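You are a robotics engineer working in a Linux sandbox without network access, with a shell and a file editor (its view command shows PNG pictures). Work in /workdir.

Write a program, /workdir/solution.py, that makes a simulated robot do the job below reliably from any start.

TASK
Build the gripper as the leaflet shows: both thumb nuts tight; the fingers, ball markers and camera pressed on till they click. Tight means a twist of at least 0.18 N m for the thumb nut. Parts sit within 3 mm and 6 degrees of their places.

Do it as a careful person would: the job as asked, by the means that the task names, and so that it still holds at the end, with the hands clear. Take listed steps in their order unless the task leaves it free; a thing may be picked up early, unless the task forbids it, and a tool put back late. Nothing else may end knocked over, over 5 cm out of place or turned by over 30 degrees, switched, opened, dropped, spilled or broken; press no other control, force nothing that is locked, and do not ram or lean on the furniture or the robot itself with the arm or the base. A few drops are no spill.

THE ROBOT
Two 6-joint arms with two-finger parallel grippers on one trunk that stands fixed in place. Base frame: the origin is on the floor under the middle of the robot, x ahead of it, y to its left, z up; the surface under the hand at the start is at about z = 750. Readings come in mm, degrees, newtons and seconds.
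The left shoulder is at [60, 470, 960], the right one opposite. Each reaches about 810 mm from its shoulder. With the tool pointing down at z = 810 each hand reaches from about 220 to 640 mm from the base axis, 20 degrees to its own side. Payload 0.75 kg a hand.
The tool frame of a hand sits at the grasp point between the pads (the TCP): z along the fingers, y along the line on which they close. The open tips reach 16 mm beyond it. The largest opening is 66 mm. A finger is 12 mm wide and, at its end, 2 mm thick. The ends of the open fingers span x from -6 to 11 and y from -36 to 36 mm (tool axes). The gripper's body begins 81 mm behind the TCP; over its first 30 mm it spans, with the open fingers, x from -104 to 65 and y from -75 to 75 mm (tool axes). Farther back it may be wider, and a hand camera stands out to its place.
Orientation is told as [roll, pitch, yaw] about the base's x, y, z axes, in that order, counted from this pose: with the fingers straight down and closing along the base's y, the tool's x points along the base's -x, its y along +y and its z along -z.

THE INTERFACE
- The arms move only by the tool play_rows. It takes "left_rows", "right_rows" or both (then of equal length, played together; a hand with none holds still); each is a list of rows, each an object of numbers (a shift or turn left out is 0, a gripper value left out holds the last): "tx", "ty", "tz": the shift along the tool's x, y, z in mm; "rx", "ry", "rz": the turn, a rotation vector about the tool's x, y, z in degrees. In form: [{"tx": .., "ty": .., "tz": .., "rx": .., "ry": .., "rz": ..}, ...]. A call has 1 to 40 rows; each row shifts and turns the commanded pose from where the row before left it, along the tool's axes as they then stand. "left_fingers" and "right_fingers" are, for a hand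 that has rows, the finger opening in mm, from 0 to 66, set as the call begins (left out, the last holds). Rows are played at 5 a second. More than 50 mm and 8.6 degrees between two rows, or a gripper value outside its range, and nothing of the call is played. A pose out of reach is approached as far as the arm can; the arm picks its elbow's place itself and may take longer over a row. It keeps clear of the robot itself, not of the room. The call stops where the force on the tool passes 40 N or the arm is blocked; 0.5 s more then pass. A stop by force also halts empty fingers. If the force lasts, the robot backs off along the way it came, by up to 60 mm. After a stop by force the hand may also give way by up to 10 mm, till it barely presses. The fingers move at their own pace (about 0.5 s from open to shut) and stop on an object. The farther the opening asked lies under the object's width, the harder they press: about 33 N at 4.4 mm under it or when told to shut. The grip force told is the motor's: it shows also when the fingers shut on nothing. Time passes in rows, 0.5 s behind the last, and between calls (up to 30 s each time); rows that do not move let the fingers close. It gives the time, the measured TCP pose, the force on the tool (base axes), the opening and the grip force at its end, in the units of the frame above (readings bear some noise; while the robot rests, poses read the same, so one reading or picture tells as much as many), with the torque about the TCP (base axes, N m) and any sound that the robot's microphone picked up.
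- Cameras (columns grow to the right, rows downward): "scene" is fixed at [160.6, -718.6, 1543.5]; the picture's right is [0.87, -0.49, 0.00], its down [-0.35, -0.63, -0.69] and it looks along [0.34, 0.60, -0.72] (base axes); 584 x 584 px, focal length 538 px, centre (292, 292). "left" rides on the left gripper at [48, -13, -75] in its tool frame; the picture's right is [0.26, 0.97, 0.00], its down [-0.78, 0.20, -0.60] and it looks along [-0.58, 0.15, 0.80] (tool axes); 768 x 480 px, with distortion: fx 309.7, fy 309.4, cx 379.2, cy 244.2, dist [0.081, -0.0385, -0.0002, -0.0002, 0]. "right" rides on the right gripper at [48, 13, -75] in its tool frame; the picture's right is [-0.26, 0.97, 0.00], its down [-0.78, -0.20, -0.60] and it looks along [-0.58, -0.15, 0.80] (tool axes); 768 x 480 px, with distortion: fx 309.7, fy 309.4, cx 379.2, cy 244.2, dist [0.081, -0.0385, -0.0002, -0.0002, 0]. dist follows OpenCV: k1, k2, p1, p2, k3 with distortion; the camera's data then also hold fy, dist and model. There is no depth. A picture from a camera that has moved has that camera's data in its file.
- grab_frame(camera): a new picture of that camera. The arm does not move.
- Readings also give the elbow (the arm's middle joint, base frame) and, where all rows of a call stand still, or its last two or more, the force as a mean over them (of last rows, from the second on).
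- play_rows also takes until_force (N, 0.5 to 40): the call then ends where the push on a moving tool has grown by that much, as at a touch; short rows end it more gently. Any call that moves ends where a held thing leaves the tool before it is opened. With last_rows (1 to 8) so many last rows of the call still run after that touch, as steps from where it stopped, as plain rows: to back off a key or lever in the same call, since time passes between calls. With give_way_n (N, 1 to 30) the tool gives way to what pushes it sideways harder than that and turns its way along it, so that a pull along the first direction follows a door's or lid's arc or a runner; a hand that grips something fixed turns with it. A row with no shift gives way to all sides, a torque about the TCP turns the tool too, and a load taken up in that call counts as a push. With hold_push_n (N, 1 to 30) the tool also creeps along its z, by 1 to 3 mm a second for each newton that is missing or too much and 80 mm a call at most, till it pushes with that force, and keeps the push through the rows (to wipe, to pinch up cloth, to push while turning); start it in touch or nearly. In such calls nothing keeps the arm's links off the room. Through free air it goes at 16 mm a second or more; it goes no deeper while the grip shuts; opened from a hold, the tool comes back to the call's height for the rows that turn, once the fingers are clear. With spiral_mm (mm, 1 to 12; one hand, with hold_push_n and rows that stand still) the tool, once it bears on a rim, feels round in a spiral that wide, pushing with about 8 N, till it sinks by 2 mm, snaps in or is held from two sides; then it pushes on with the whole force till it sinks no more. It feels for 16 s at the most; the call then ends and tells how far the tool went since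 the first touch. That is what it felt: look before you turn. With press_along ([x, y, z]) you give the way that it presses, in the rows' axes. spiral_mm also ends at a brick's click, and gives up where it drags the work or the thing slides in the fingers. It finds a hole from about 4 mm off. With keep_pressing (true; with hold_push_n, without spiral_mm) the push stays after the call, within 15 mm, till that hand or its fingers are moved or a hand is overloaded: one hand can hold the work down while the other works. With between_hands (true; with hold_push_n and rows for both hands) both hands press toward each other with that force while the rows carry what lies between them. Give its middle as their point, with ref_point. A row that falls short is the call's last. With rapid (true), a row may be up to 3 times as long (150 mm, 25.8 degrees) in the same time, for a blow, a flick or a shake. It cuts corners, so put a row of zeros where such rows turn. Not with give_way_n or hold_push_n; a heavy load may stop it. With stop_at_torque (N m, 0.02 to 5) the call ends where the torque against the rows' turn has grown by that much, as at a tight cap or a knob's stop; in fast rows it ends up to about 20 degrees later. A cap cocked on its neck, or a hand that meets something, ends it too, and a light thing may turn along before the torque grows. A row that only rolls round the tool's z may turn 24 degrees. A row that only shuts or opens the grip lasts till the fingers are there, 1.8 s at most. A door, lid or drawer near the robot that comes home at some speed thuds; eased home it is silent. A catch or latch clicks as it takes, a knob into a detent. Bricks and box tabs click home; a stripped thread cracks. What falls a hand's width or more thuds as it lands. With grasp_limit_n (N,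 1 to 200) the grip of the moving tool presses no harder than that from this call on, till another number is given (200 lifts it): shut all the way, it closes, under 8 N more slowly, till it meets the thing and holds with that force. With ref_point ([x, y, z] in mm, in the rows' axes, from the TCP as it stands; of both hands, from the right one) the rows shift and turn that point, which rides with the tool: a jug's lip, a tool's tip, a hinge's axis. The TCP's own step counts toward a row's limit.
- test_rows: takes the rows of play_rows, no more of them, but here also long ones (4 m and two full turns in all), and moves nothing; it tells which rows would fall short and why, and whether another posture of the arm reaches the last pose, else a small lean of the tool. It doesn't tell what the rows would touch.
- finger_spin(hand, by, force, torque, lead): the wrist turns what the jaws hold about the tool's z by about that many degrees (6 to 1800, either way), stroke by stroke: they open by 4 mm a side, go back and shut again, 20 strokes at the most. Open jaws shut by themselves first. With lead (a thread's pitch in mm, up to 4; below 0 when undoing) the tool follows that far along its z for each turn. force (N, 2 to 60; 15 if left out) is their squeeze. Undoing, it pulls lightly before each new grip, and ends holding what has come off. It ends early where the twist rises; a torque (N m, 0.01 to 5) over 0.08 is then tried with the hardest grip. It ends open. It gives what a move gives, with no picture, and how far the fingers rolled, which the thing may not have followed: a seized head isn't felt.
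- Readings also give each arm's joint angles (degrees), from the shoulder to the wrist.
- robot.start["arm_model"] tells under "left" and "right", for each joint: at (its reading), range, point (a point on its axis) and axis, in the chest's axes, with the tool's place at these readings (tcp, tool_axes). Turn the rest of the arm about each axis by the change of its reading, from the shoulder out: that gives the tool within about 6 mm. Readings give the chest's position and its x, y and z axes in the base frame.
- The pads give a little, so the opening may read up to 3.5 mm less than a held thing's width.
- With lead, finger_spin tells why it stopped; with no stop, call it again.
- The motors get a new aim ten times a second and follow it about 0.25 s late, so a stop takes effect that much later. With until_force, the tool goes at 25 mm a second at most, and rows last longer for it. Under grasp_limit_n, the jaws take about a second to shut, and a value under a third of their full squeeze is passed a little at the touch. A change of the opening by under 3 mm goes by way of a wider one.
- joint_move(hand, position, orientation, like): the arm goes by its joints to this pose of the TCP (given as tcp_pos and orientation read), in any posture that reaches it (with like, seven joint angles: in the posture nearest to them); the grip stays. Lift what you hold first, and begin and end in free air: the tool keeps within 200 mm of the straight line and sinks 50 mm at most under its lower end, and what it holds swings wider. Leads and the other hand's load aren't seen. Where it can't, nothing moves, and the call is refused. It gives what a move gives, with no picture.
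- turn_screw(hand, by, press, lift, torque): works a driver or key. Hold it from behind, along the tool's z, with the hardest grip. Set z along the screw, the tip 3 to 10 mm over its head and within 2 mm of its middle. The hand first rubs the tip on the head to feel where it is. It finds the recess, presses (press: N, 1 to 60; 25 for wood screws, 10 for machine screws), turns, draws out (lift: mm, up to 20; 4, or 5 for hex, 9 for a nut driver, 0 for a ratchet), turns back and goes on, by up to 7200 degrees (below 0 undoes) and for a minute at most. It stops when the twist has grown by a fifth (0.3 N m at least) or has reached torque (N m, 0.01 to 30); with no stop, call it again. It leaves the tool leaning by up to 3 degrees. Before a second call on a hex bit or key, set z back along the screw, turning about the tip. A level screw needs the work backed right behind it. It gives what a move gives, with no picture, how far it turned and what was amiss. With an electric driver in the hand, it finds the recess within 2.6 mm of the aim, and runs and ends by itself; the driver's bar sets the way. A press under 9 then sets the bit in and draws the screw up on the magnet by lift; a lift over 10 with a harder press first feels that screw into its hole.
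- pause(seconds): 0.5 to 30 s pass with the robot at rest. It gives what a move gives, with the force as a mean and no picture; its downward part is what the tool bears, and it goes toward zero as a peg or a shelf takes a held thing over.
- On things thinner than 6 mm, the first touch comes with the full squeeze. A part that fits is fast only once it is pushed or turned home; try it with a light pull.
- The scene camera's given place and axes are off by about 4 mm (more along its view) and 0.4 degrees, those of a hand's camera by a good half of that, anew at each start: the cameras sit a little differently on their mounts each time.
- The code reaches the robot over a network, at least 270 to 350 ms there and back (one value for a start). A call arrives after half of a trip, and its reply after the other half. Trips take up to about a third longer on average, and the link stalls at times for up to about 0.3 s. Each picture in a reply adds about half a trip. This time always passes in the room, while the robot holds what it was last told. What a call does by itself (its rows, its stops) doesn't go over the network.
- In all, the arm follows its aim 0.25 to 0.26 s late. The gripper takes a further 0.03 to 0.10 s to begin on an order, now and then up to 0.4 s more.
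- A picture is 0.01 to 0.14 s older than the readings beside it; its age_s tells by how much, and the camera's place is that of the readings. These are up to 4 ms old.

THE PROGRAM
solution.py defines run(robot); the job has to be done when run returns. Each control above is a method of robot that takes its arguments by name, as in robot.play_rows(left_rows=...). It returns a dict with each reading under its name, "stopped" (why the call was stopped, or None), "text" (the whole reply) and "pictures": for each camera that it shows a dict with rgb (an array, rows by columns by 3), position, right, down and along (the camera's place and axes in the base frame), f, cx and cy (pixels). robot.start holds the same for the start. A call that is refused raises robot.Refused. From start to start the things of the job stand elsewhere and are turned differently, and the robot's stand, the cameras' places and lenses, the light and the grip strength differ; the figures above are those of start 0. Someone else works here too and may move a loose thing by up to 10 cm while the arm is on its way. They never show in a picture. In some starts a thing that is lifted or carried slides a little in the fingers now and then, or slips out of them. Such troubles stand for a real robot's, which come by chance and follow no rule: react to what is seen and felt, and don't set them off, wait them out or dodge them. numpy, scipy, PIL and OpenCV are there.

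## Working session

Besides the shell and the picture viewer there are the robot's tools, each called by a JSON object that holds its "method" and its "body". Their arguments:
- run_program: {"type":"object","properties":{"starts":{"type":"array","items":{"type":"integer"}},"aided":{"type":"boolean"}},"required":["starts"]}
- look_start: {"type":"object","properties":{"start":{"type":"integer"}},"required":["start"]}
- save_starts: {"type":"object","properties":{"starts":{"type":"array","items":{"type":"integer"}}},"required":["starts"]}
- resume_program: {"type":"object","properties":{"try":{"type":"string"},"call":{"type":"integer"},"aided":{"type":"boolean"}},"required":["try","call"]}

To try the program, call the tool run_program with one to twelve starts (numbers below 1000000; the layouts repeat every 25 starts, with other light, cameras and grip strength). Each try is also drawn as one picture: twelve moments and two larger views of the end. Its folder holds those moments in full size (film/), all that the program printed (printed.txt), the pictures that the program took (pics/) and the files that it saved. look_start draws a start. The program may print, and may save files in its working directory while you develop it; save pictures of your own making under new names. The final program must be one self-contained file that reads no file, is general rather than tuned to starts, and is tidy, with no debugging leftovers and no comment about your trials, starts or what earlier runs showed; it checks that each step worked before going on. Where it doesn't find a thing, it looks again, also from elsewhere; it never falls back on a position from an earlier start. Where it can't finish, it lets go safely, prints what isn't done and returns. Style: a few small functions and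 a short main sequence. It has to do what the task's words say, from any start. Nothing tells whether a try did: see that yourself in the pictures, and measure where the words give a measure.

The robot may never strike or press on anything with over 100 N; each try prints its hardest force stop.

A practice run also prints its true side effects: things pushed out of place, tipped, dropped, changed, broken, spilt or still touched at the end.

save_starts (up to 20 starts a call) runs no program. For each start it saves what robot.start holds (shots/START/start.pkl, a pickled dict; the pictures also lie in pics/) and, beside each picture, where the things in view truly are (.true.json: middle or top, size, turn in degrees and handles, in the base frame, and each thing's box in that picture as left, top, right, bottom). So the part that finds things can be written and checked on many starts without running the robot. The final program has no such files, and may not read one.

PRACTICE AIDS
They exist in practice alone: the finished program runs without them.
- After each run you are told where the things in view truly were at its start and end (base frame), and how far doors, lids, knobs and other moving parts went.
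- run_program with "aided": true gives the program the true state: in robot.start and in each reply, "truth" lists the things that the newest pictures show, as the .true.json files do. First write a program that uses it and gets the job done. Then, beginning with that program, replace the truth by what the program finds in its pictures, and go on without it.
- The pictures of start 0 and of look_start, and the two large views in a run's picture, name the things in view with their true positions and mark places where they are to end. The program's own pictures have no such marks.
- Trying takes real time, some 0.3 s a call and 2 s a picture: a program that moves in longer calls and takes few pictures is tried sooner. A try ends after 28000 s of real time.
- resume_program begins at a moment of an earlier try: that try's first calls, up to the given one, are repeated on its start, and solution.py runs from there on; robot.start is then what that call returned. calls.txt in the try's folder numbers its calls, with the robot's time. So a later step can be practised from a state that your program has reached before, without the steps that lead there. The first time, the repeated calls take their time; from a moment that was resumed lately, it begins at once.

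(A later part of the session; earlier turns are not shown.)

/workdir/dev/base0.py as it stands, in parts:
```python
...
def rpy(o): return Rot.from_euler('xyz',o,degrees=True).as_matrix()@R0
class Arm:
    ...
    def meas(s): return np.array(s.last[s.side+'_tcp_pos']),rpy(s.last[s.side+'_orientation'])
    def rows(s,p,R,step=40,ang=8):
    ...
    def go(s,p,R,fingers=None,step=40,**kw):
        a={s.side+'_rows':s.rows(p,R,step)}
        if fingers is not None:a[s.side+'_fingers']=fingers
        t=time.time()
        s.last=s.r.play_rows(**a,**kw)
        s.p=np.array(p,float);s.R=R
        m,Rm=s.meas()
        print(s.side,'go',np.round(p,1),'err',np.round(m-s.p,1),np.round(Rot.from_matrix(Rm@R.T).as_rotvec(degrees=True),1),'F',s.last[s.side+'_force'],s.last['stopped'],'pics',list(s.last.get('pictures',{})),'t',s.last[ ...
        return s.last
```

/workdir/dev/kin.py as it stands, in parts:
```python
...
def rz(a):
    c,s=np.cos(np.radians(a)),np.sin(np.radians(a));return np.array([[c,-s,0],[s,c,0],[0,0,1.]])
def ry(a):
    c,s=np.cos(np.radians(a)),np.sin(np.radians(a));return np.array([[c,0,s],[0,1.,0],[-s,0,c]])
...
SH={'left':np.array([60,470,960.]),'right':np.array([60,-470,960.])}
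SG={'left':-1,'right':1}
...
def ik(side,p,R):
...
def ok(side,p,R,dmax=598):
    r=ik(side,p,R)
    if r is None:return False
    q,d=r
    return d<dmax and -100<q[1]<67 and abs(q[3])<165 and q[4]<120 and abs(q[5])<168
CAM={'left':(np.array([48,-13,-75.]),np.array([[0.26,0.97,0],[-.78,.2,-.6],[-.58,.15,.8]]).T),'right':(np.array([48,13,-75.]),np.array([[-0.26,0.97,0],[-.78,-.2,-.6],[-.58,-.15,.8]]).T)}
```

View /workdir/tmp/l1.png

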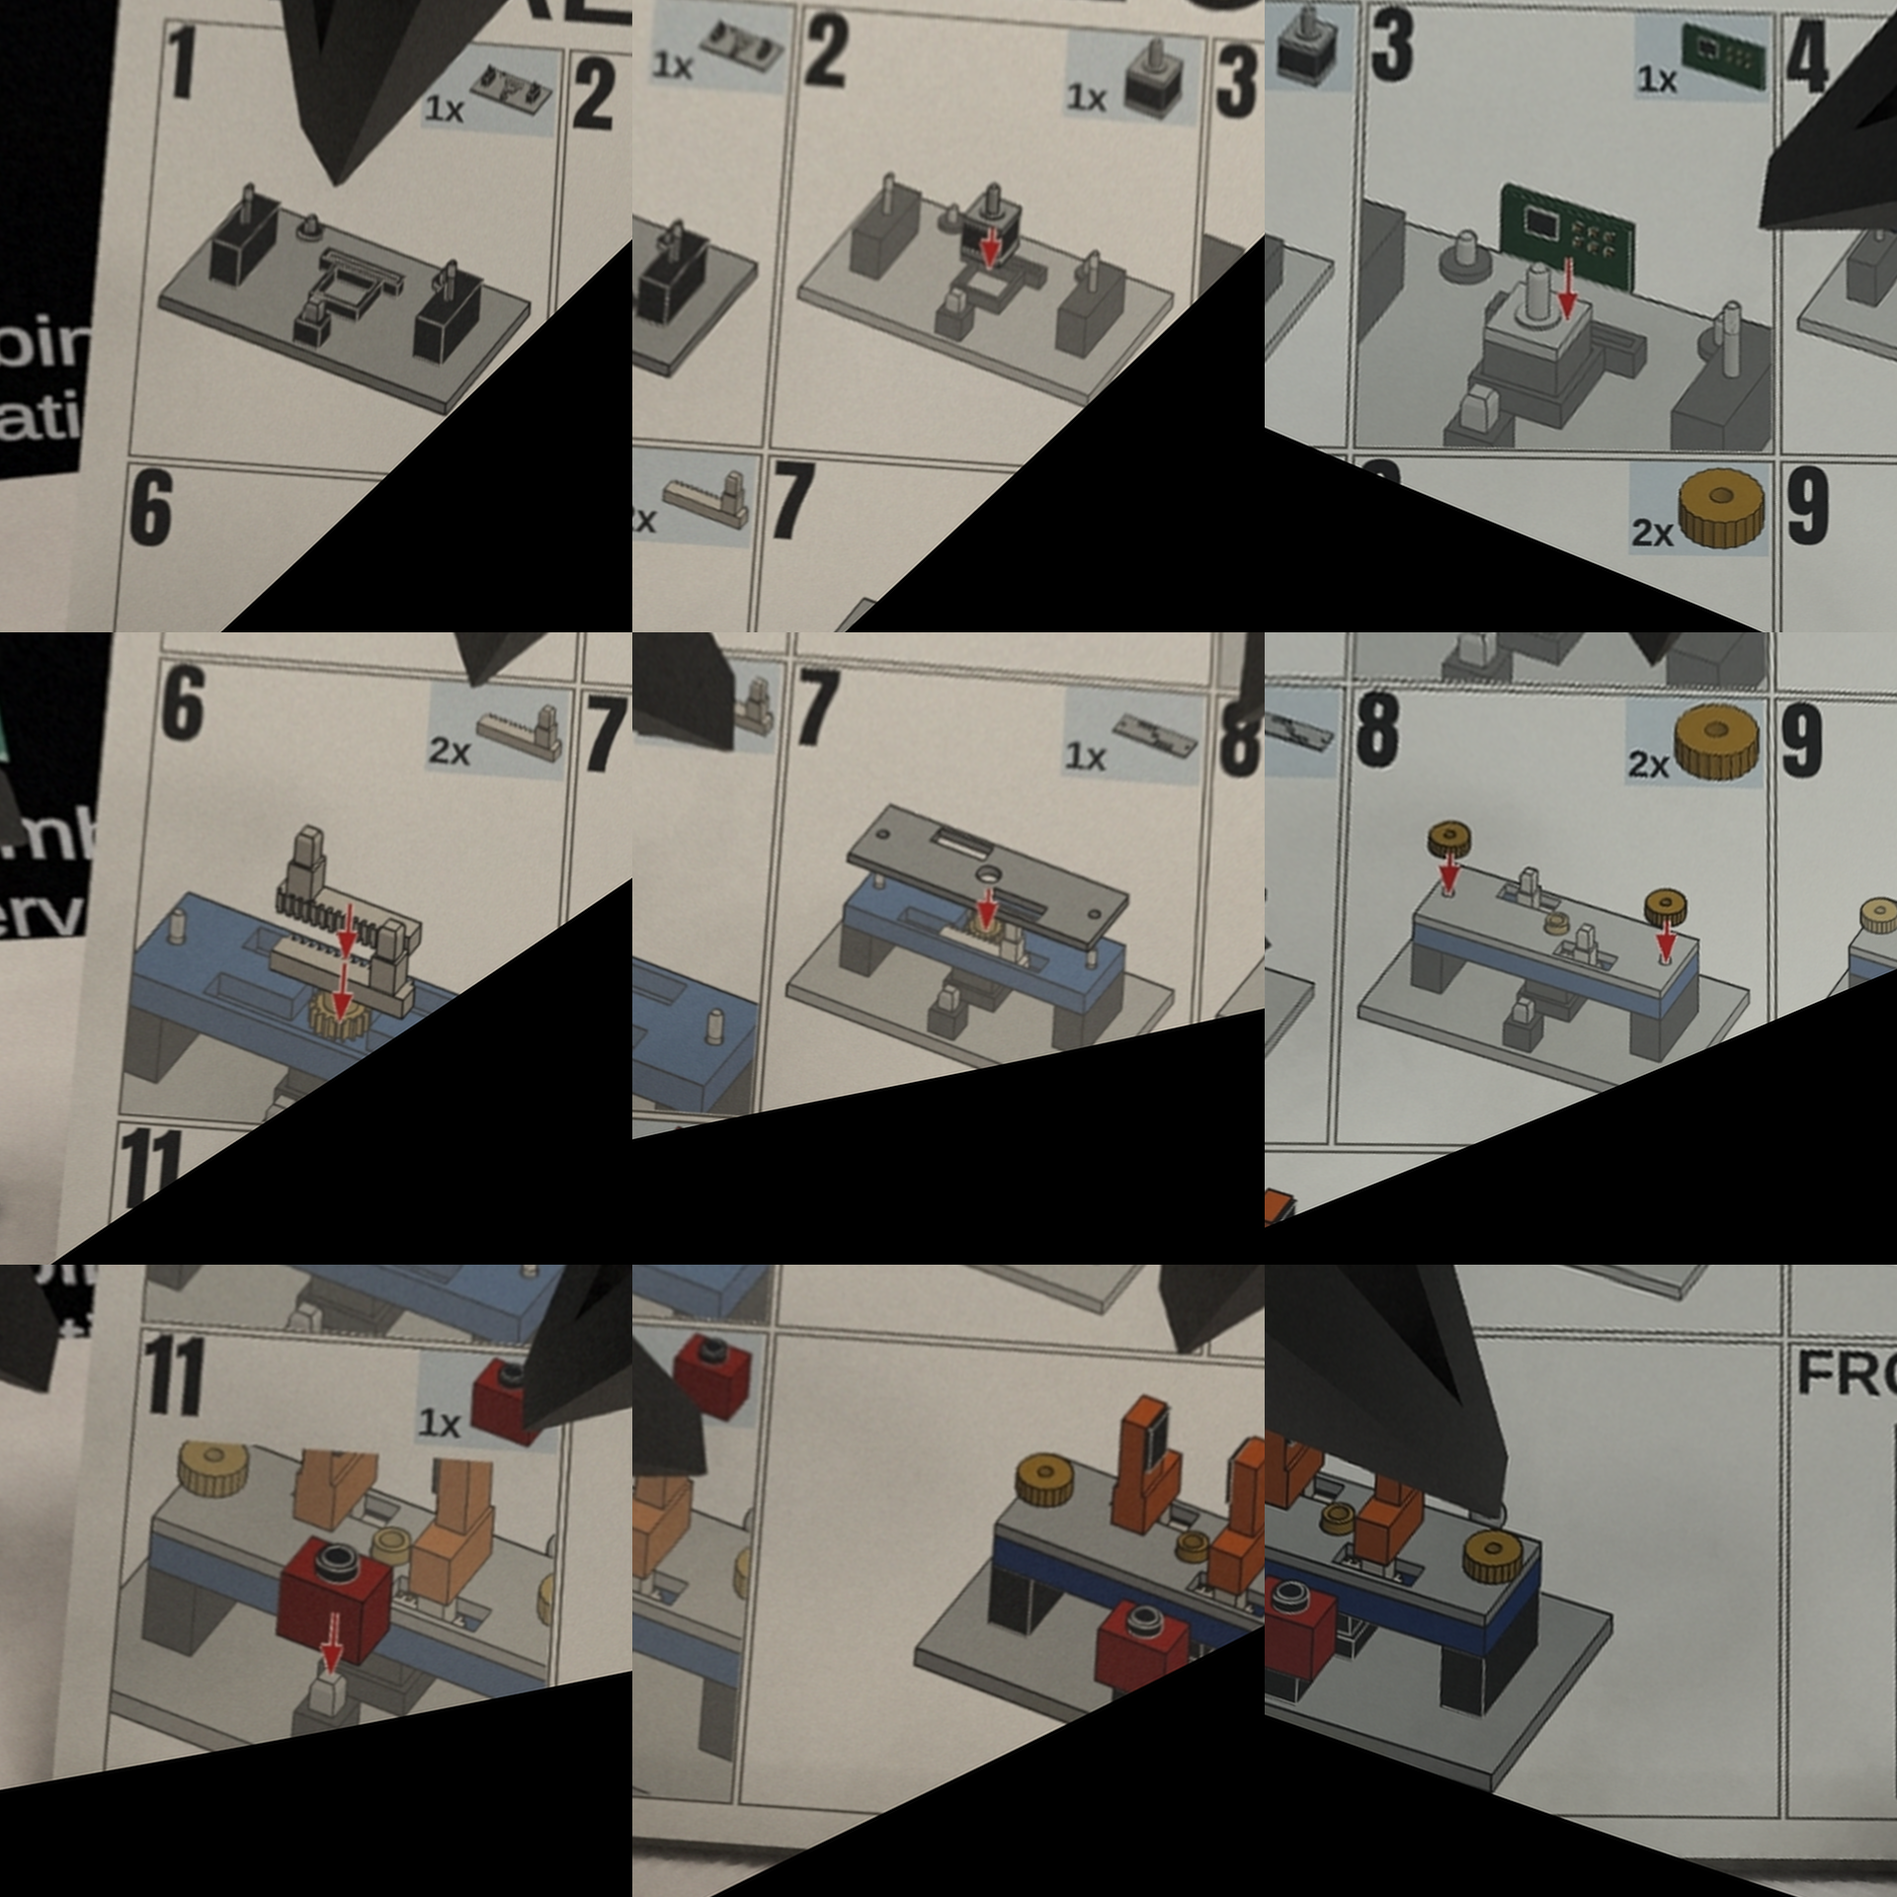

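View /workdir/tmp/l2.png

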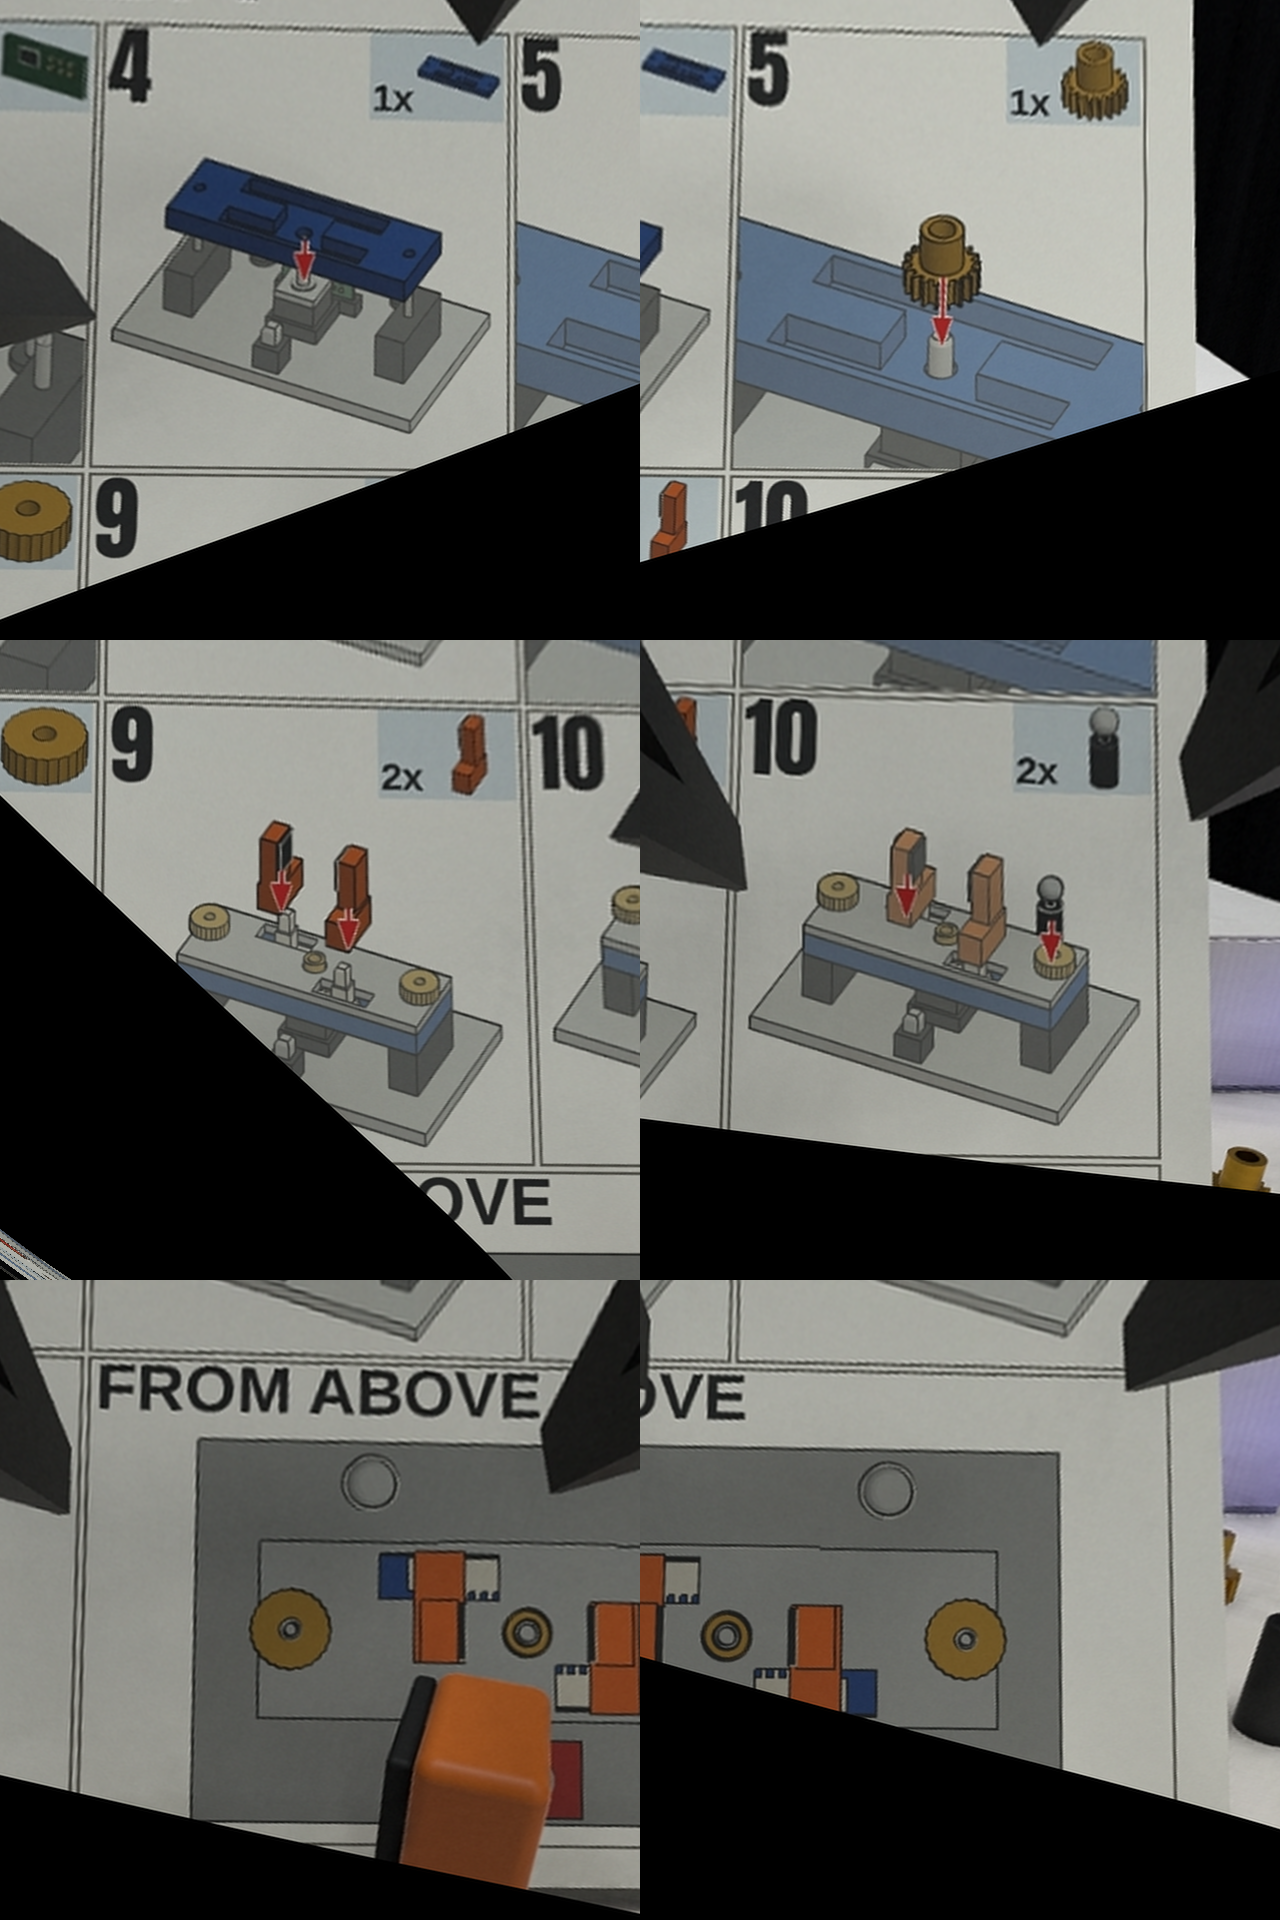

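```bash
cd /workdir && cat dev/base0.py dev/kin.py > solution.py; cat >> solution.py <<'E'
def fk(side,q):
    s=SG[side];B=rz(s*q[0]);F=B@ry(q[1]+q[2]);R=F@rz(s*q[3])@ry(q[4])@rz(s*q[5])
    return SH[side]+B@ry(q[1])@np.array([59.55,0,300])+300*F[:,2]+199.75*R[:,2],R
def run(robot):
    t0=time.time()
    A={s:Arm(robot,s) for s in('left','right')}
    A['left'].go([350,400,1000],rpy([0,0,0]))
    a=A['right'];rng=np.random.default_rng(0);log=[]
    for P in([400,-50,880],[400,-400,880]):
        a.go(P,rpy([0,0,20]));q0=ik('right',a.p,a.R)[0]
        seq=[0.1,.2,.3,.4,.6,.8,1.2,1.6,1.5,1.4,1.2,1.,.8,.6,.4,.2,0,-.2,-.4,-.8,-1.2,-1.2,-1,-.8,-.6,-.4,-.2,0,.2,.4]
        for i,d in enumerate(seq):
            p,R=fk('right',q0+d*np.array([1,1,1,2,2,2]))
            a.last=robot.play_rows(right_rows=a.rows(p,R));a.p,a.R=p,R
            r=a.last
            qm=ik('right',*a.meas())[0]
            print(d,np.round(qm-q0,2),np.round(ik('right',p,R)[0]-qm,2),r['right_force'],r['right_ft_torque'],r['clock'])
            if i in(7,20):
                a.last=robot.pause(seconds=3);print('  pause',np.round(ik('right',*a.meas())[0]-q0,2))
    print(t0,time.time())
E
```

```text
(no output)
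```

{"method": "run_program", "body": {"starts": [0,25,50,75]}}

```text
start 0: the program ran to its end; ended at 86 s after 67 calls; force stops 0; side effects: none; picture: runs/006_start0/film.png
truly, at the start (base frame, mm): gripper base middle [430.0, 14.0, 789.0], turned 0.0 degrees; stepper motor middle [390.0, 377.0, 777.0], turned 71.0 degrees; guide deck middle [611.0, 365.0, 773.0], turned -91.0 degrees; brass pinion middle [777.0, -351.0, 762.0], turned 60.0 degrees; slotted cover middle [531.0, 290.0, 769.0], turned -90.0 degrees; toothed rack middle [539.0, -247.0, 770.0], turned 132.0 degrees; toothed rack middle [520.0, -148.0, 770.0], turned 74.0 degrees; thumb nut middle [411.0, -509.0, 761.0], turned 99.0 degrees; thumb nut middle [507.0, -425.0, 761.0], turned 74.0 degrees; gripper finger middle [592.0, -151.0, 781.0], turned -113.0 degrees; gripper finger middle [544.0, -505.0, 785.0], turned 149.0 degrees; ball marker middle [777.0, -412.0, 775.0], turned -70.0 degrees; ball marker middle [688.0, -319.0, 775.0], turned 129.0 degrees; wrist camera middle [582.0, -398.0, 772.0], turned 155.0 degrees; motor tray middle [535.0, 290.0, 758.0], turned -90.0 degrees; gripper leaflet middle [734.0, -66.0, 883.0], turned -93.0 degrees
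truly, at the end (base frame, mm): gripper base middle [430.0, 14.0, 789.0], turned 0.0 degrees; stepper motor middle [390.0, 377.0, 777.0], turned 71.0 degrees; driver board middle [457.0, 250.0, 769.0], turned -90.0 degrees; guide deck middle [611.0, 365.0, 773.0], turned -91.0 degrees; brass pinion middle [777.0, -351.0, 762.0], turned 60.0 degrees; slotted cover middle [531.0, 290.0, 769.0], turned -90.0 degrees; toothed rack middle [539.0, -247.0, 770.0], turned 132.0 degrees; toothed rack middle [520.0, -148.0, 770.0], turned 74.0 degrees; thumb nut middle [411.0, -509.0, 761.0], turned 99.0 degrees; thumb nut middle [507.0, -425.0, 761.0], turned 74.0 degrees; gripper finger middle [592.0, -151.0, 781.0], turned -113.0 degrees; gripper finger middle [544.0, -505.0, 785.0], turned 149.0 degrees; ball marker middle [777.0, -412.0, 775.0], turned -70.0 degrees; ball marker middle [688.0, -319.0, 775.0], turned 129.0 degrees; wrist camera middle [582.0, -398.0, 772.0], turned 155.0 degrees; finger tray middle [502.0, -453.0, 756.0], turned -90.0 degrees
truly, parts that move: table scale tare button slides from 0 (shut) to 2 (open) mm: -0 at the start, -0 to -0 on the way, -0 at the end
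[1.23 1.48 1.19 3.59 2.23 2.03] [-0.03 -0.28  0.01 -1.19  0.17  0.37] [1.1, 1.2, -0.9] [0.03, 0.05, -0.11] 62.5
1.0 [1.23 1.49 1.18 3.2  1.93 1.52] [-0.23 -0.49 -0.18 -1.2   0.07  0.48] [-0.8, 1.0, -2.3] [0.02, 0.06, -0.18] 63.6
0.8 [1.03 1.49 0.99 2.52 1.57 1.37] [-0.23 -0.69 -0.19 -0.92  0.03  0.23] [0.6, 1.9, -3.8] [0.01, 0.06, -0.08] 64.6
0.6 [0.84 1.44 0.76 2.29 1.44 1.  ] [-0.24 -0.84 -0.16 -1.09 -0.24  0.2 ] [0.0, 1.4, -5.4] [0.06, -0.01, -0.13] 65.6
0.4 [0.81 1.26 0.6  1.75 1.14 0.76] [-0.41 -0.86 -0.2  -0.95 -0.34  0.04] [0.6, 1.7, -5.1] [0.01, 0.07, -0.16] 66.7
0.2 [ 0.44  1.1   0.45  1.61  0.56 -0.06] [-0.24 -0.9  -0.25 -1.21 -0.16  0.46] [-0.3, 1.1, -5.0] [0.02, 0.1, -0.12] 67.7
0 [ 0.42  0.89  0.16  1.09  0.4  -0.29] [-0.42 -0.89 -0.16 -1.09 -0.4   0.29] [0.6, 1.7, -4.3] [0.05, 0.14, -0.13] 68.9
-0.2 [ 0.3   0.44  0.19  0.43 -0.28 -0.44] [-0.5  -0.64 -0.39 -0.83 -0.12  0.04] [1.6, 1.3, -4.9] [0.08, 0.11, -0.17] 70.0
-0.4 [-0.23  0.33 -0.07  0.38 -0.92 -1.15] [-0.17 -0.73 -0.33 -1.18  0.12  0.35] [1.6, 0.6, -4.0] [0.06, 0.11, -0.18] 71.0
-0.8 [-0.52 -0.   -0.48 -0.47 -1.32 -1.84] [-0.28 -0.8  -0.32 -1.13 -0.28  0.24] [0.0, 2.3, -4.6] [0.02, 0.11, -0.16] 72.0
-1.2 [-0.99 -0.57 -0.67 -1.5  -2.27 -2.58] [-0.21 -0.63 -0.53 -0.9  -0.13  0.18] [-0.1, 0.7, -4.2] [0.07, 0.03, -0.17] 73.1
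  pause [-1.06 -0.61 -0.9  -1.42 -2.2  -2.89]
-1.2 [-1.08 -0.65 -0.89 -1.4  -2.27 -2.92] [-0.12 -0.55 -0.31 -1.   -0.13  0.52] [-0.3, 0.6, -4.0] [0.0, -0.1, -0.06] 78.0
-1 [-1.07 -0.64 -0.92 -1.41 -2.25 -2.71] [ 0.07 -0.36 -0.08 -0.59  0.25  0.71] [4.6, -0.3, -1.4] [-0.06, 0.01, 0.09] 79.0
-0.8 [-1.04 -0.63 -0.91 -0.65 -1.92 -2.63] [ 0.24 -0.17  0.11 -0.95  0.32  1.03] [4.8, 1.3, -0.3] [-0.03, -0.11, 0.08] 80.1
-0.6 [-1.05 -0.63 -0.7  -0.33 -1.57 -2.04] [ 0.45  0.03  0.1  -0.87  0.37  0.84] [1.8, -0.4, 0.5] [-0.07, -0.12, 0.14] 81.1
-0.4 [-0.73 -0.62 -0.65 -0.08 -0.67 -1.58] [ 0.33  0.22  0.25 -0.72 -0.13  0.78] [-1.7, -1.3, 1.0] [-0.04, -0.09, 0.09] 82.1
-0.2 [-0.71 -0.57 -0.45  0.68 -0.51 -1.4 ] [ 0.51  0.37  0.25 -1.08  0.11  1.  ] [1.1, -1.0, 2.9] [-0.06, -0.16, 0.07] 83.2
0 [-0.39 -0.3  -0.33  0.87 -0.06 -1.08] [ 0.39  0.3   0.33 -0.87  0.06  1.08] [-0.3, -0.6, 2.8] [0.0, -0.08, 0.05] 84.2
0.2 [-0.07  0.04 -0.23  1.09  0.23 -0.39] [ 0.27  0.16  0.43 -0.69  0.17  0.79] [-0.2, -0.3, 2.7] [-0.03, -0.11, 0.17] 85.2
0.4 [0.12 0.17 0.12 1.46 0.48 0.2 ] [ 0.28  0.23  0.28 -0.66  0.32  0.6 ] [0.4, -0.1, 3.5] [-0.07, -0.05, 0.17] 86.3
1797981676.9009943 1797981757.1930492

start 25: the program ran to its end; ended at 87 s after 67 calls; force stops 0; side effects: none; picture: runs/006_start25/film.png
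truly, at the start (base frame, mm): gripper base middle [430.0, 14.0, 789.0], turned 0.0 degrees; stepper motor middle [390.0, 377.0, 777.0], turned 71.0 degrees; driver board middle [457.0, 250.0, 769.0], turned -90.0 degrees; guide deck middle [611.0, 365.0, 773.0], turned -91.0 degrees; brass pinion middle [777.0, -351.0, 762.0], turned 60.0 degrees; slotted cover middle [531.0, 290.0, 769.0], turned -90.0 degrees; toothed rack middle [539.0, -247.0, 770.0], turned 132.0 degrees; toothed rack middle [520.0, -148.0, 770.0], turned 74.0 degrees; thumb nut middle [411.0, -509.0, 761.0], turned 99.0 degrees; thumb nut middle [507.0, -425.0, 761.0], turned 74.0 degrees; gripper finger middle [592.0, -151.0, 781.0], turned -113.0 degrees; gripper finger middle [544.0, -505.0, 785.0], turned 149.0 degrees; ball marker middle [777.0, -412.0, 775.0], turned -70.0 degrees; ball marker middle [688.0, -319.0, 775.0], turned 129.0 degrees; wrist camera middle [582.0, -398.0, 772.0], turned 155.0 degrees; finger tray middle [502.0, -453.0, 756.0], turned -90.0 degrees
truly, at the end (base frame, mm): gripper base middle [430.0, 14.0, 789.0], turned 0.0 degrees; stepper motor middle [390.0, 377.0, 777.0], turned 71.0 degrees; driver board middle [457.0, 250.0, 769.0], turned -90.0 degrees; guide deck middle [611.0, 365.0, 773.0], turned -91.0 degrees; brass pinion middle [777.0, -351.0, 762.0], turned 60.0 degrees; slotted cover middle [531.0, 290.0, 769.0], turned -90.0 degrees; toothed rack middle [539.0, -247.0, 770.0], turned 132.0 degrees; toothed rack middle [520.0, -148.0, 770.0], turned 74.0 degrees; thumb nut middle [411.0, -509.0, 761.0], turned 99.0 degrees; thumb nut middle [507.0, -425.0, 761.0], turned 74.0 degrees; gripper finger middle [592.0, -151.0, 781.0], turned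 -113.0 degrees; gripper finger middle [544.0, -505.0, 785.0], turned 149.0 degrees; ball marker middle [777.0, -412.0, 775.0], turned -70.0 degrees; ball marker middle [688.0, -319.0, 775.0], turned 129.0 degrees; wrist camera middle [582.0, -398.0, 772.0], turned 155.0 degrees; finger tray middle [502.0, -453.0, 756.0], turned -90.0 degrees
truly, parts that move: table scale tare button slides from 0 (shut) to 2 (open) mm: -0 at the start, -0 to -0 on the way, -0 at the end
[1.44 1.07 1.53 2.99 2.44 2.56] [-0.24  0.13 -0.33 -0.59 -0.04 -0.16] [-1.0, 1.5, -1.9] [0.05, 0.05, -0.16] 62.6
1.0 [1.45 1.   1.48 2.26 2.12 2.25] [-0.45  0.   -0.48 -0.26 -0.12 -0.25] [-2.8, -0.5, -3.4] [0.03, 0.07, -0.06] 63.6
0.8 [0.9  0.99 1.29 2.28 1.74 1.57] [-0.1  -0.19 -0.49 -0.68 -0.14  0.03] [-1.5, 1.3, -2.7] [0.01, 0.09, -0.1] 64.7
0.6 [0.77 1.03 1.1  1.73 1.26 1.24] [-0.17 -0.43 -0.5  -0.53 -0.06 -0.04] [-1.0, 1.8, -3.7] [0.06, 0.09, -0.15] 65.7
0.4 [0.62 0.97 0.93 1.29 0.85 0.71] [-0.22 -0.57 -0.53 -0.49 -0.05  0.09] [2.6, 1.7, -4.6] [-0.03, 0.09, -0.05] 67.0
0.2 [0.35 0.82 0.69 0.92 0.41 0.54] [-0.15 -0.62 -0.49 -0.52 -0.01 -0.14] [-0.3, 1.3, -5.2] [0.06, -0.01, -0.14] 68.0
0 [ 0.12  0.54  0.58  0.47 -0.25  0.06] [-0.12 -0.54 -0.58 -0.47  0.25 -0.06] [2.8, 1.0, -4.0] [0.07, 0.09, -0.15] 69.0
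-0.2 [-0.06  0.39  0.39  0.05 -0.36 -0.39] [-0.14 -0.59 -0.59 -0.45 -0.04 -0.01] [-0.4, 0.5, -4.7] [0.04, 0.1, -0.13] 70.0
-0.4 [-0.34  0.13  0.19 -0.14 -0.85 -1.16] [-0.06 -0.53 -0.59 -0.66  0.05  0.36] [1.0, 1.3, -4.0] [0.01, 0.1, -0.13] 71.1
-0.8 [-0.71 -0.11 -0.41 -1.03 -1.56 -1.6 ] [-0.09 -0.69 -0.39 -0.57 -0.04  0.  ] [-0.1, 0.7, -3.9] [0.08, 0.0, -0.13] 72.1
-1.2 [-1.05 -0.53 -0.59 -1.73 -2.44 -2.7 ] [-0.15 -0.67 -0.61 -0.67  0.04  0.3 ] [0.4, 2.8, -4.2] [0.07, 0.11, -0.16] 73.1
  pause [-1.08 -0.56 -0.79 -1.79 -2.43 -2.68]
-1.2 [-1.09 -0.61 -0.78 -1.77 -2.49 -2.71] [-0.11 -0.59 -0.42 -0.63  0.09  0.31] [1.9, 1.7, -3.2] [0.05, 0.08, -0.13] 78.0
-1 [-1.11 -0.6  -0.82 -1.55 -2.4  -2.46] [ 0.11 -0.4  -0.18 -0.45  0.4   0.46] [3.8, 0.5, -2.0] [-0.04, -0.09, 0.07] 79.0
-0.8 [-1.1  -0.63 -0.76 -1.35 -1.87 -1.98] [ 0.3  -0.17 -0.04 -0.25  0.27  0.38] [0.8, -1.1, -0.6] [0.03, -0.06, 0.11] 80.1
-0.6 [-1.1  -0.62 -0.78 -0.8  -1.58 -2.01] [ 0.5   0.02  0.18 -0.4   0.38  0.81] [2.4, 0.1, 0.8] [-0.05, -0.11, 0.15] 81.1
-0.4 [-0.97 -0.63 -0.56 -0.4  -1.   -1.43] [ 0.57  0.23  0.16 -0.4   0.2   0.63] [2.4, -0.6, 1.8] [-0.08, -0.1, 0.12] 82.2
-0.2 [-0.69 -0.6  -0.46 -0.01 -0.67 -1.28] [ 0.49  0.4   0.26 -0.39  0.27  0.88] [2.0, -1.1, 2.1] [-0.07, -0.12, 0.15] 83.2
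0 [-0.55 -0.09 -0.42  0.35 -0.05 -0.75] [ 0.55  0.09  0.42 -0.35  0.05  0.75] [-1.7, -1.7, 2.0] [-0.03, -0.12, 0.14] 84.3
0.2 [-0.41 -0.11 -0.33  0.75  0.33 -0.33] [ 0.61  0.31  0.53 -0.35  0.07  0.73] [0.3, -1.9, 2.8] [-0.04, -0.1, 0.18] 85.3
0.4 [-0.03  0.19 -0.02  1.07  0.76  0.38] [ 0.43  0.21  0.42 -0.27  0.04  0.42] [0.0, -0.8, 2.2] [-0.05, -0.06, 0.17] 86.3
1797981674.6674364 1797981755.4378307

start 50: the program ran to its end; ended at 90 s after 67 calls; force stops 0; side effects: none; picture: runs/006_start50/film.png
truly, at the start (base frame, mm): gripper base middle [430.0, 14.0, 789.0], turned 0.0 degrees; stepper motor middle [390.0, 377.0, 777.0], turned 71.0 degrees; driver board middle [457.0, 250.0, 769.0], turned -90.0 degrees; guide deck middle [611.0, 365.0, 773.0], turned -91.0 degrees; brass pinion middle [777.0, -351.0, 762.0], turned 60.0 degrees; slotted cover middle [531.0, 290.0, 769.0], turned -90.0 degrees; toothed rack middle [539.0, -247.0, 770.0], turned 132.0 degrees; toothed rack middle [520.0, -148.0, 770.0], turned 74.0 degrees; thumb nut middle [411.0, -509.0, 761.0], turned 99.0 degrees; thumb nut middle [507.0, -425.0, 761.0], turned 74.0 degrees; gripper finger middle [592.0, -151.0, 781.0], turned -113.0 degrees; gripper finger middle [544.0, -505.0, 785.0], turned 149.0 degrees; ball marker middle [777.0, -412.0, 775.0], turned -70.0 degrees; ball marker middle [688.0, -319.0, 775.0], turned 129.0 degrees; wrist camera middle [582.0, -398.0, 772.0], turned 155.0 degrees; finger tray middle [502.0, -453.0, 756.0], turned -90.0 degrees
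truly, at the end (base frame, mm): gripper base middle [430.0, 14.0, 789.0], turned 0.0 degrees; stepper motor middle [390.0, 377.0, 777.0], turned 71.0 degrees; driver board middle [457.0, 250.0, 769.0], turned -90.0 degrees; guide deck middle [611.0, 365.0, 773.0], turned -91.0 degrees; brass pinion middle [777.0, -351.0, 762.0], turned 60.0 degrees; slotted cover middle [531.0, 290.0, 769.0], turned -90.0 degrees; toothed rack middle [539.0, -247.0, 770.0], turned 132.0 degrees; toothed rack middle [520.0, -148.0, 770.0], turned 74.0 degrees; thumb nut middle [411.0, -509.0, 761.0], turned 99.0 degrees; thumb nut middle [507.0, -425.0, 761.0], turned 74.0 degrees; gripper finger middle [592.0, -151.0, 781.0], turned -113.0 degrees; gripper finger middle [544.0, -505.0, 785.0], turned 149.0 degrees; ball marker middle [777.0, -412.0, 775.0], turned -70.0 degrees; ball marker middle [688.0, -319.0, 775.0], turned 129.0 degrees; wrist camera middle [582.0, -398.0, 772.0], turned 155.0 degrees; finger tray middle [502.0, -453.0, 756.0], turned -90.0 degrees
truly, parts that move: table scale tare button slides from 0 (shut) to 2 (open) mm: -0 at the start, -0 to -0 on the way, -0 at the end
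07] 63.6
1.2 [1.25 1.28 1.29 3.09 2.39 2.22] [-0.05 -0.08 -0.09 -0.69  0.01  0.18] [-1.6, 0.1, -1.2] [0.06, -0.03, -0.12] 64.8
1.0 [1.29 1.32 1.21 2.49 2.19 2.17] [-0.29 -0.32 -0.21 -0.49 -0.19 -0.17] [-2.3, 0.9, -2.7] [0.02, 0.07, -0.16] 65.9
0.8 [0.91 1.28 0.93 2.39 1.74 1.23] [-0.11 -0.48 -0.13 -0.79 -0.14  0.37] [-2.0, 1.1, -2.4] [0.05, 0.01, -0.17] 67.0
0.6 [0.87 1.27 0.87 1.84 1.26 1.07] [-0.27 -0.67 -0.27 -0.64 -0.06  0.13] [1.1, 0.2, -3.6] [0.06, 0.08, -0.14] 68.1
0.4 [0.7  1.21 0.71 1.27 0.93 0.7 ] [-0.3  -0.81 -0.31 -0.47 -0.13  0.1 ] [-0.3, 1.0, -4.4] [0.04, 0.09, -0.17] 69.2
0.2 [0.42 0.88 0.56 1.04 0.4  0.04] [-0.22 -0.68 -0.36 -0.64  0.    0.36] [0.7, 0.2, -4.5] [0.05, 0.11, -0.14] 70.2
0 [0.41 0.72 0.11 0.53 0.34 0.11] [-0.41 -0.72 -0.11 -0.53 -0.34 -0.11] [-0.2, 1.9, -4.3] [0.01, 0.13, -0.07] 71.3
-0.2 [ 0.13  0.32  0.09  0.4  -0.56 -0.59] [-0.33 -0.52 -0.29 -0.8   0.16  0.19] [2.4, 1.6, -3.2] [0.03, 0.15, -0.13] 72.5
-0.4 [-0.03  0.17  0.   -0.1  -0.89 -0.97] [-0.37 -0.57 -0.4  -0.7   0.09  0.17] [1.7, 1.1, -4.2] [0.04, 0.11, -0.16] 73.5
-0.8 [-0.46 -0.14 -0.46 -0.66 -1.43 -1.77] [-0.34 -0.66 -0.34 -0.94 -0.17  0.17] [0.2, 1.1, -3.4] [0.07, 0.11, -0.14] 74.7
-1.2 [-0.68 -0.59 -0.78 -1.74 -2.28 -2.12] [-0.52 -0.61 -0.42 -0.66 -0.12 -0.28] [0.0, 1.5, -4.9] [0.06, 0.13, -0.16] 75.7
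  pause [-0.72 -0.66 -0.93 -1.79 -2.27 -2.44]
-1.2 [-0.74 -0.7  -0.94 -1.77 -2.32 -2.36] [-0.46 -0.5  -0.26 -0.63 -0.08 -0.04] [1.1, 1.1, -2.6] [0.03, 0.07, -0.15] 80.8
-1 [-0.73 -0.68 -0.97 -1.41 -2.24 -2.47] [-0.27 -0.32 -0.03 -0.59  0.24  0.47] [5.2, 2.6, -2.9] [-0.05, -0.06, 0.01] 82.0
-0.8 [-0.7  -0.72 -0.87 -1.37 -1.99 -2.37] [-0.1  -0.08  0.07 -0.23  0.39  0.77] [5.2, 0.6, -1.0] [-0.06, -0.11, 0.18] 83.1
-0.6 [-0.75 -0.72 -0.93 -0.68 -1.31 -2.15] [ 0.15  0.12  0.33 -0.52  0.11  0.95] [2.1, -0.6, 1.3] [-0.08, -0.08, 0.13] 84.2
-0.4 [-0.74 -0.72 -0.67  0.05 -1.14 -1.76] [ 0.34  0.32  0.27 -0.85  0.34  0.96] [1.2, 0.1, 2.3] [-0.02, -0.1, 0.0] 85.3
-0.2 [-0.58 -0.61 -0.61  0.33 -0.47 -1.07] [ 0.38  0.41  0.41 -0.73  0.07  0.67] [0.2, 0.1, 2.6] [0.0, -0.1, 0.07] 86.4
0 [-0.35 -0.44 -0.28  0.66 -0.21 -0.62] [ 0.35  0.44  0.28 -0.66  0.21  0.62] [0.3, -1.3, 1.8] [-0.02, -0.07, 0.13] 87.7
0.2 [-0.19 -0.27 -0.1   0.99  0.29 -0.14] [ 0.39  0.47  0.3  -0.59  0.11  0.54] [1.0, -0.5, 2.1] [-0.05, -0.06, 0.13] 88.8
0.4 [-0.01  0.03  0.04  1.25  0.48  0.19] [ 0.41  0.37  0.36 -0.45  0.32  0.61] [1.3, -0.9, 3.4] [-0.08, -0.13, 0.09] 89.9
1797981678.071439 1797981760.808615

start 75: the program ran to its end; ended at 90 s after 67 calls; force stops 0; side effects: none; picture: runs/006_start75/film.png
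truly, at the start (base frame, mm): gripper base middle [430.0, 14.0, 789.0], turned 0.0 degrees; stepper motor middle [390.0, 377.0, 777.0], turned 72.0 degrees; driver board middle [457.0, 250.0, 769.0], turned -90.0 degrees; guide deck middle [611.0, 365.0, 773.0], turned -91.0 degrees; brass pinion middle [777.0, -351.0, 762.0], turned 60.0 degrees; slotted cover middle [531.0, 290.0, 769.0], turned -90.0 degrees; toothed rack middle [539.0, -247.0, 770.0], turned 132.0 degrees; toothed rack middle [520.0, -148.0, 770.0], turned 74.0 degrees; thumb nut middle [411.0, -509.0, 761.0], turned 99.0 degrees; thumb nut middle [507.0, -425.0, 761.0], turned 74.0 degrees; gripper finger middle [592.0, -151.0, 781.0], turned -113.0 degrees; gripper finger middle [544.0, -505.0, 785.0], turned 149.0 degrees; ball marker middle [777.0, -411.0, 775.0], turned -70.0 degrees; ball marker middle [688.0, -319.0, 775.0], turned 129.0 degrees; wrist camera middle [582.0, -398.0, 772.0], turned 155.0 degrees; finger tray middle [502.0, -453.0, 756.0], turned -90.0 degrees
truly, at the end (base frame, mm): gripper base middle [430.0, 14.0, 789.0], turned 0.0 degrees; stepper motor middle [390.0, 377.0, 777.0], turned 72.0 degrees; driver board middle [457.0, 250.0, 769.0], turned -90.0 degrees; guide deck middle [611.0, 365.0, 773.0], turned -91.0 degrees; brass pinion middle [777.0, -351.0, 762.0], turned 60.0 degrees; slotted cover middle [531.0, 290.0, 769.0], turned -90.0 degrees; toothed rack middle [539.0, -247.0, 770.0], turned 132.0 degrees; toothed rack middle [520.0, -148.0, 770.0], turned 74.0 degrees; thumb nut middle [411.0, -509.0, 761.0], turned 99.0 degrees; thumb nut middle [507.0, -425.0, 761.0], turned 74.0 degrees; gripper finger middle [592.0, -151.0, 781.0], turned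 -113.0 degrees; gripper finger middle [544.0, -505.0, 785.0], turned 149.0 degrees; ball marker middle [777.0, -411.0, 775.0], turned -70.0 degrees; ball marker middle [688.0, -319.0, 775.0], turned 129.0 degrees; wrist camera middle [582.0, -398.0, 772.0], turned 155.0 degrees; finger tray middle [502.0, -453.0, 756.0], turned -90.0 degrees
truly, parts that move: table scale tare button slides from 0 (shut) to 2 (open) mm: -0 at the start, -0 to -0 on the way, -0 at the end
.4
1.2 [1.35 1.17 1.44 3.08 2.25 2.02] [-0.15  0.03 -0.24 -0.68  0.15  0.38] [-1.2, 0.8, -0.9] [-0.06, -0.05, -0.08] 64.5
1.0 [1.37 1.11 1.31 2.64 1.92 1.86] [-0.37 -0.11 -0.31 -0.64  0.08  0.14] [-3.8, 0.6, -0.1] [0.01, 0.08, -0.17] 65.6
0.8 [1.15 1.13 1.12 2.2  1.55 1.76] [-0.35 -0.33 -0.32 -0.6   0.05 -0.16] [-0.2, 1.5, -3.4] [0.02, 0.18, -0.16] 66.7
0.6 [1.03 1.06 0.98 1.87 1.25 1.31] [-0.43 -0.46 -0.38 -0.67 -0.05 -0.11] [-0.2, 1.3, -3.3] [0.03, 0.11, -0.18] 67.8
0.4 [0.68 1.02 0.85 1.7  0.62 0.54] [-0.28 -0.62 -0.45 -0.9   0.18  0.26] [0.4, 1.4, -4.8] [0.02, 0.11, -0.18] 68.9
0.2 [0.52 0.8  0.5  1.11 0.14 0.  ] [-0.32 -0.6  -0.3  -0.71  0.26  0.4 ] [1.5, 1.4, -4.4] [0.06, 0.08, 0.0] 70.2
0 [0.34 0.68 0.35 0.67 0.05 0.06] [-0.34 -0.68 -0.35 -0.67 -0.05 -0.06] [0.0, 0.9, -5.1] [0.02, 0.07, -0.14] 71.2
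-0.2 [ 0.12  0.55  0.11  0.32 -0.42 -0.57] [-0.32 -0.75 -0.31 -0.72  0.02  0.17] [0.6, 1.2, -5.0] [0.02, 0.14, -0.19] 72.4
-0.4 [-0.11  0.36 -0.11 -0.04 -0.66 -0.79] [-0.29 -0.76 -0.29 -0.76 -0.14 -0.01] [-0.4, 1.9, -4.6] [0.02, 0.04, -0.13] 73.5
-0.8 [-0.49 -0.16 -0.6  -0.86 -1.51 -1.79] [-0.31 -0.64 -0.2  -0.74 -0.09  0.19] [1.9, 0.8, -4.6] [0.04, 0.12, -0.13] 74.6
-1.2 [-0.98 -0.69 -0.71 -1.65 -2.54 -2.47] [-0.22 -0.51 -0.49 -0.75  0.14  0.07] [2.7, 1.3, -3.0] [0.09, 0.08, -0.13] 75.7
  pause [-1.02 -0.88 -0.72 -1.78 -2.78 -2.52]
-1.2 [-1.03 -0.87 -0.75 -1.78 -2.76 -2.52] [-0.17 -0.33 -0.45 -0.62  0.36  0.12] [3.3, 1.8, -3.5] [0.06, 0.05, -0.11] 80.7
-1 [-0.99 -0.91 -0.72 -1.76 -2.33 -2.52] [-0.01 -0.09 -0.28 -0.24  0.33  0.52] [0.6, 0.6, -1.6] [-0.05, -0.02, 0.07] 81.7
-0.8 [-1.   -0.92 -0.72 -1.16 -1.81 -2.29] [ 0.2   0.12 -0.08 -0.44  0.21  0.69] [-0.9, 0.3, -0.9] [-0.09, -0.09, 0.14] 82.8
-0.6 [-0.99 -0.87 -0.8  -0.66 -1.48 -1.79] [ 0.39  0.27  0.2  -0.54  0.28  0.59] [1.9, -0.9, 1.9] [-0.04, -0.1, 0.05] 83.9
-0.4 [-0.67 -0.88 -0.72 -0.51 -1.22 -1.47] [ 0.27  0.48  0.32 -0.29  0.42  0.67] [1.5, -0.9, 3.8] [0.02, -0.07, 0.09] 85.0
-0.2 [-0.56 -0.65 -0.61 -0.14 -0.48 -1.08] [ 0.36  0.45  0.41 -0.26  0.08  0.68] [2.0, -1.0, 2.0] [-0.05, -0.03, 0.15] 86.1
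0 [-0.35 -0.57 -0.02  0.21 -0.49 -0.57] [ 0.35  0.57  0.02 -0.21  0.49  0.57] [2.2, -0.8, 2.3] [-0.07, 0.06, 0.14] 87.2
0.2 [-0.14 -0.21  0.09  0.6   0.19 -0.07] [ 0.34  0.41  0.11 -0.2   0.21  0.47] [-3.3, -1.3, 1.4] [-0.03, -0.13, 0.15] 88.2
0.4 [ 0.04 -0.01  0.07  1.01  0.46  0.37] [ 0.36  0.41  0.33 -0.21  0.34  0.43] [1.4, -0.2, 2.4] [-0.09, -0.01, 0.18] 89.3
1797981675.3561583 1797981757.330176
```

```bash
cd /workdir && cat >> dev/kin.py <<'E'
def fk(side,q):
    s=SG[side];B=rz(s*q[0]);F=B@ry(q[1]+q[2]);R=F@rz(s*q[3])@ry(q[4])@rz(s*q[5])
    return SH[side]+B@ry(q[1])@np.array([59.55,0,300])+300*F[:,2]+199.75*R[:,2],R
E
sed -i 's/^        print(s.side/        print(file=LOG,flush=True,*(s.side/; s/round(time.time()-t,1))$/round(time.time()-t,1)))/' dev/base0.py
sed -i 's/^R0=/LOG=open("log.txt","w")\nR0=/' dev/base0.py
cat dev/base0.py dev/kin.py > solution.py; cat >> solution.py <<'E'
def run(robot):
    A={s:Arm(robot,s) for s in('left','right')}
    data=[]
    A['left'].go([330,450,1000],rpy([0,0,0]));A['right'].go([330,-450,1000],rpy([0,0,0]))
    T={}
    for c in('scene','left','right'):
        g=robot.grab_frame(camera=c)
        for t in g['truth']:T[t['name'],tuple(t['centre'])]=t
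    things=[t for t in T.values() if 'size' in t and t['name'].split()[-1] not in('tray','leaflet','scale')]
    for side in('right','left'):
      a=A[side]
      for t in things:
        c=np.array(t['centre']);nm=t['name'].split()[-1]
        if nm!='base' and (side=='left')!=(nm in('motor','board','deck','cover')):continue
        rad=c-SH[side];az=np.degrees(np.arctan2(rad[1],rad[0]))
        if np.hypot(*rad[:2])>660:continue
        big=nm in('base','deck','cover')
        views=[(y,0) for y in(-140,-70,0,70,140)]+[(0,-30),(-90,-30),(90,-30)]
        if nm=='base':views+=[(y,1) for y in(-140,-70,0,70,140)]
        first=True
        for y,pit in views:
            R=rz(az+y)@rpy([0,pit,0]);cp,C=CAM[side]
            ray=R@C@np.array([0,-.42,1]);top=t['foot_top_z'][1]
            z=top+(42 if not big else 45 if pit==1 else 85)
            for o in things:
                if np.hypot(*(np.array(o['centre'])-c)[:2])<o['size'][0]/2+75:z=max(z,o['foot_top_z'][1]+32)
            camz=z+(R@cp)[2];cam=c-ray*(camz-c[2])/-ray[2];p=cam-R@cp
            if not ok(side,p,R,592) or (p[0]>540 and abs(p[1])<380):continue
            if first:a.go([*p[:2],930],R);first=False
            a.go(p,R);g=robot.grab_frame(camera=side)
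            data.append(dict(name=nm,truth=t,side=side,pic=g['pictures'][side],read={k:v for k,v in a.last.items() if k!='truth'},cmd=(a.p,a.R)))
        if not first:a.go([*a.p[:2],930],a.R)
      a.go([330,-450*SG[side],1000],rpy([0,0,0]))
    pickle.dump(data,open('views.pkl','wb'))
    a=A['right']
    for i in range(8):
        a.go([400,-80,880],rpy([0,0,20]));a.go([410,-70,860],rpy([0,0,22]),step=10)
E
```

```text
(no output)
```

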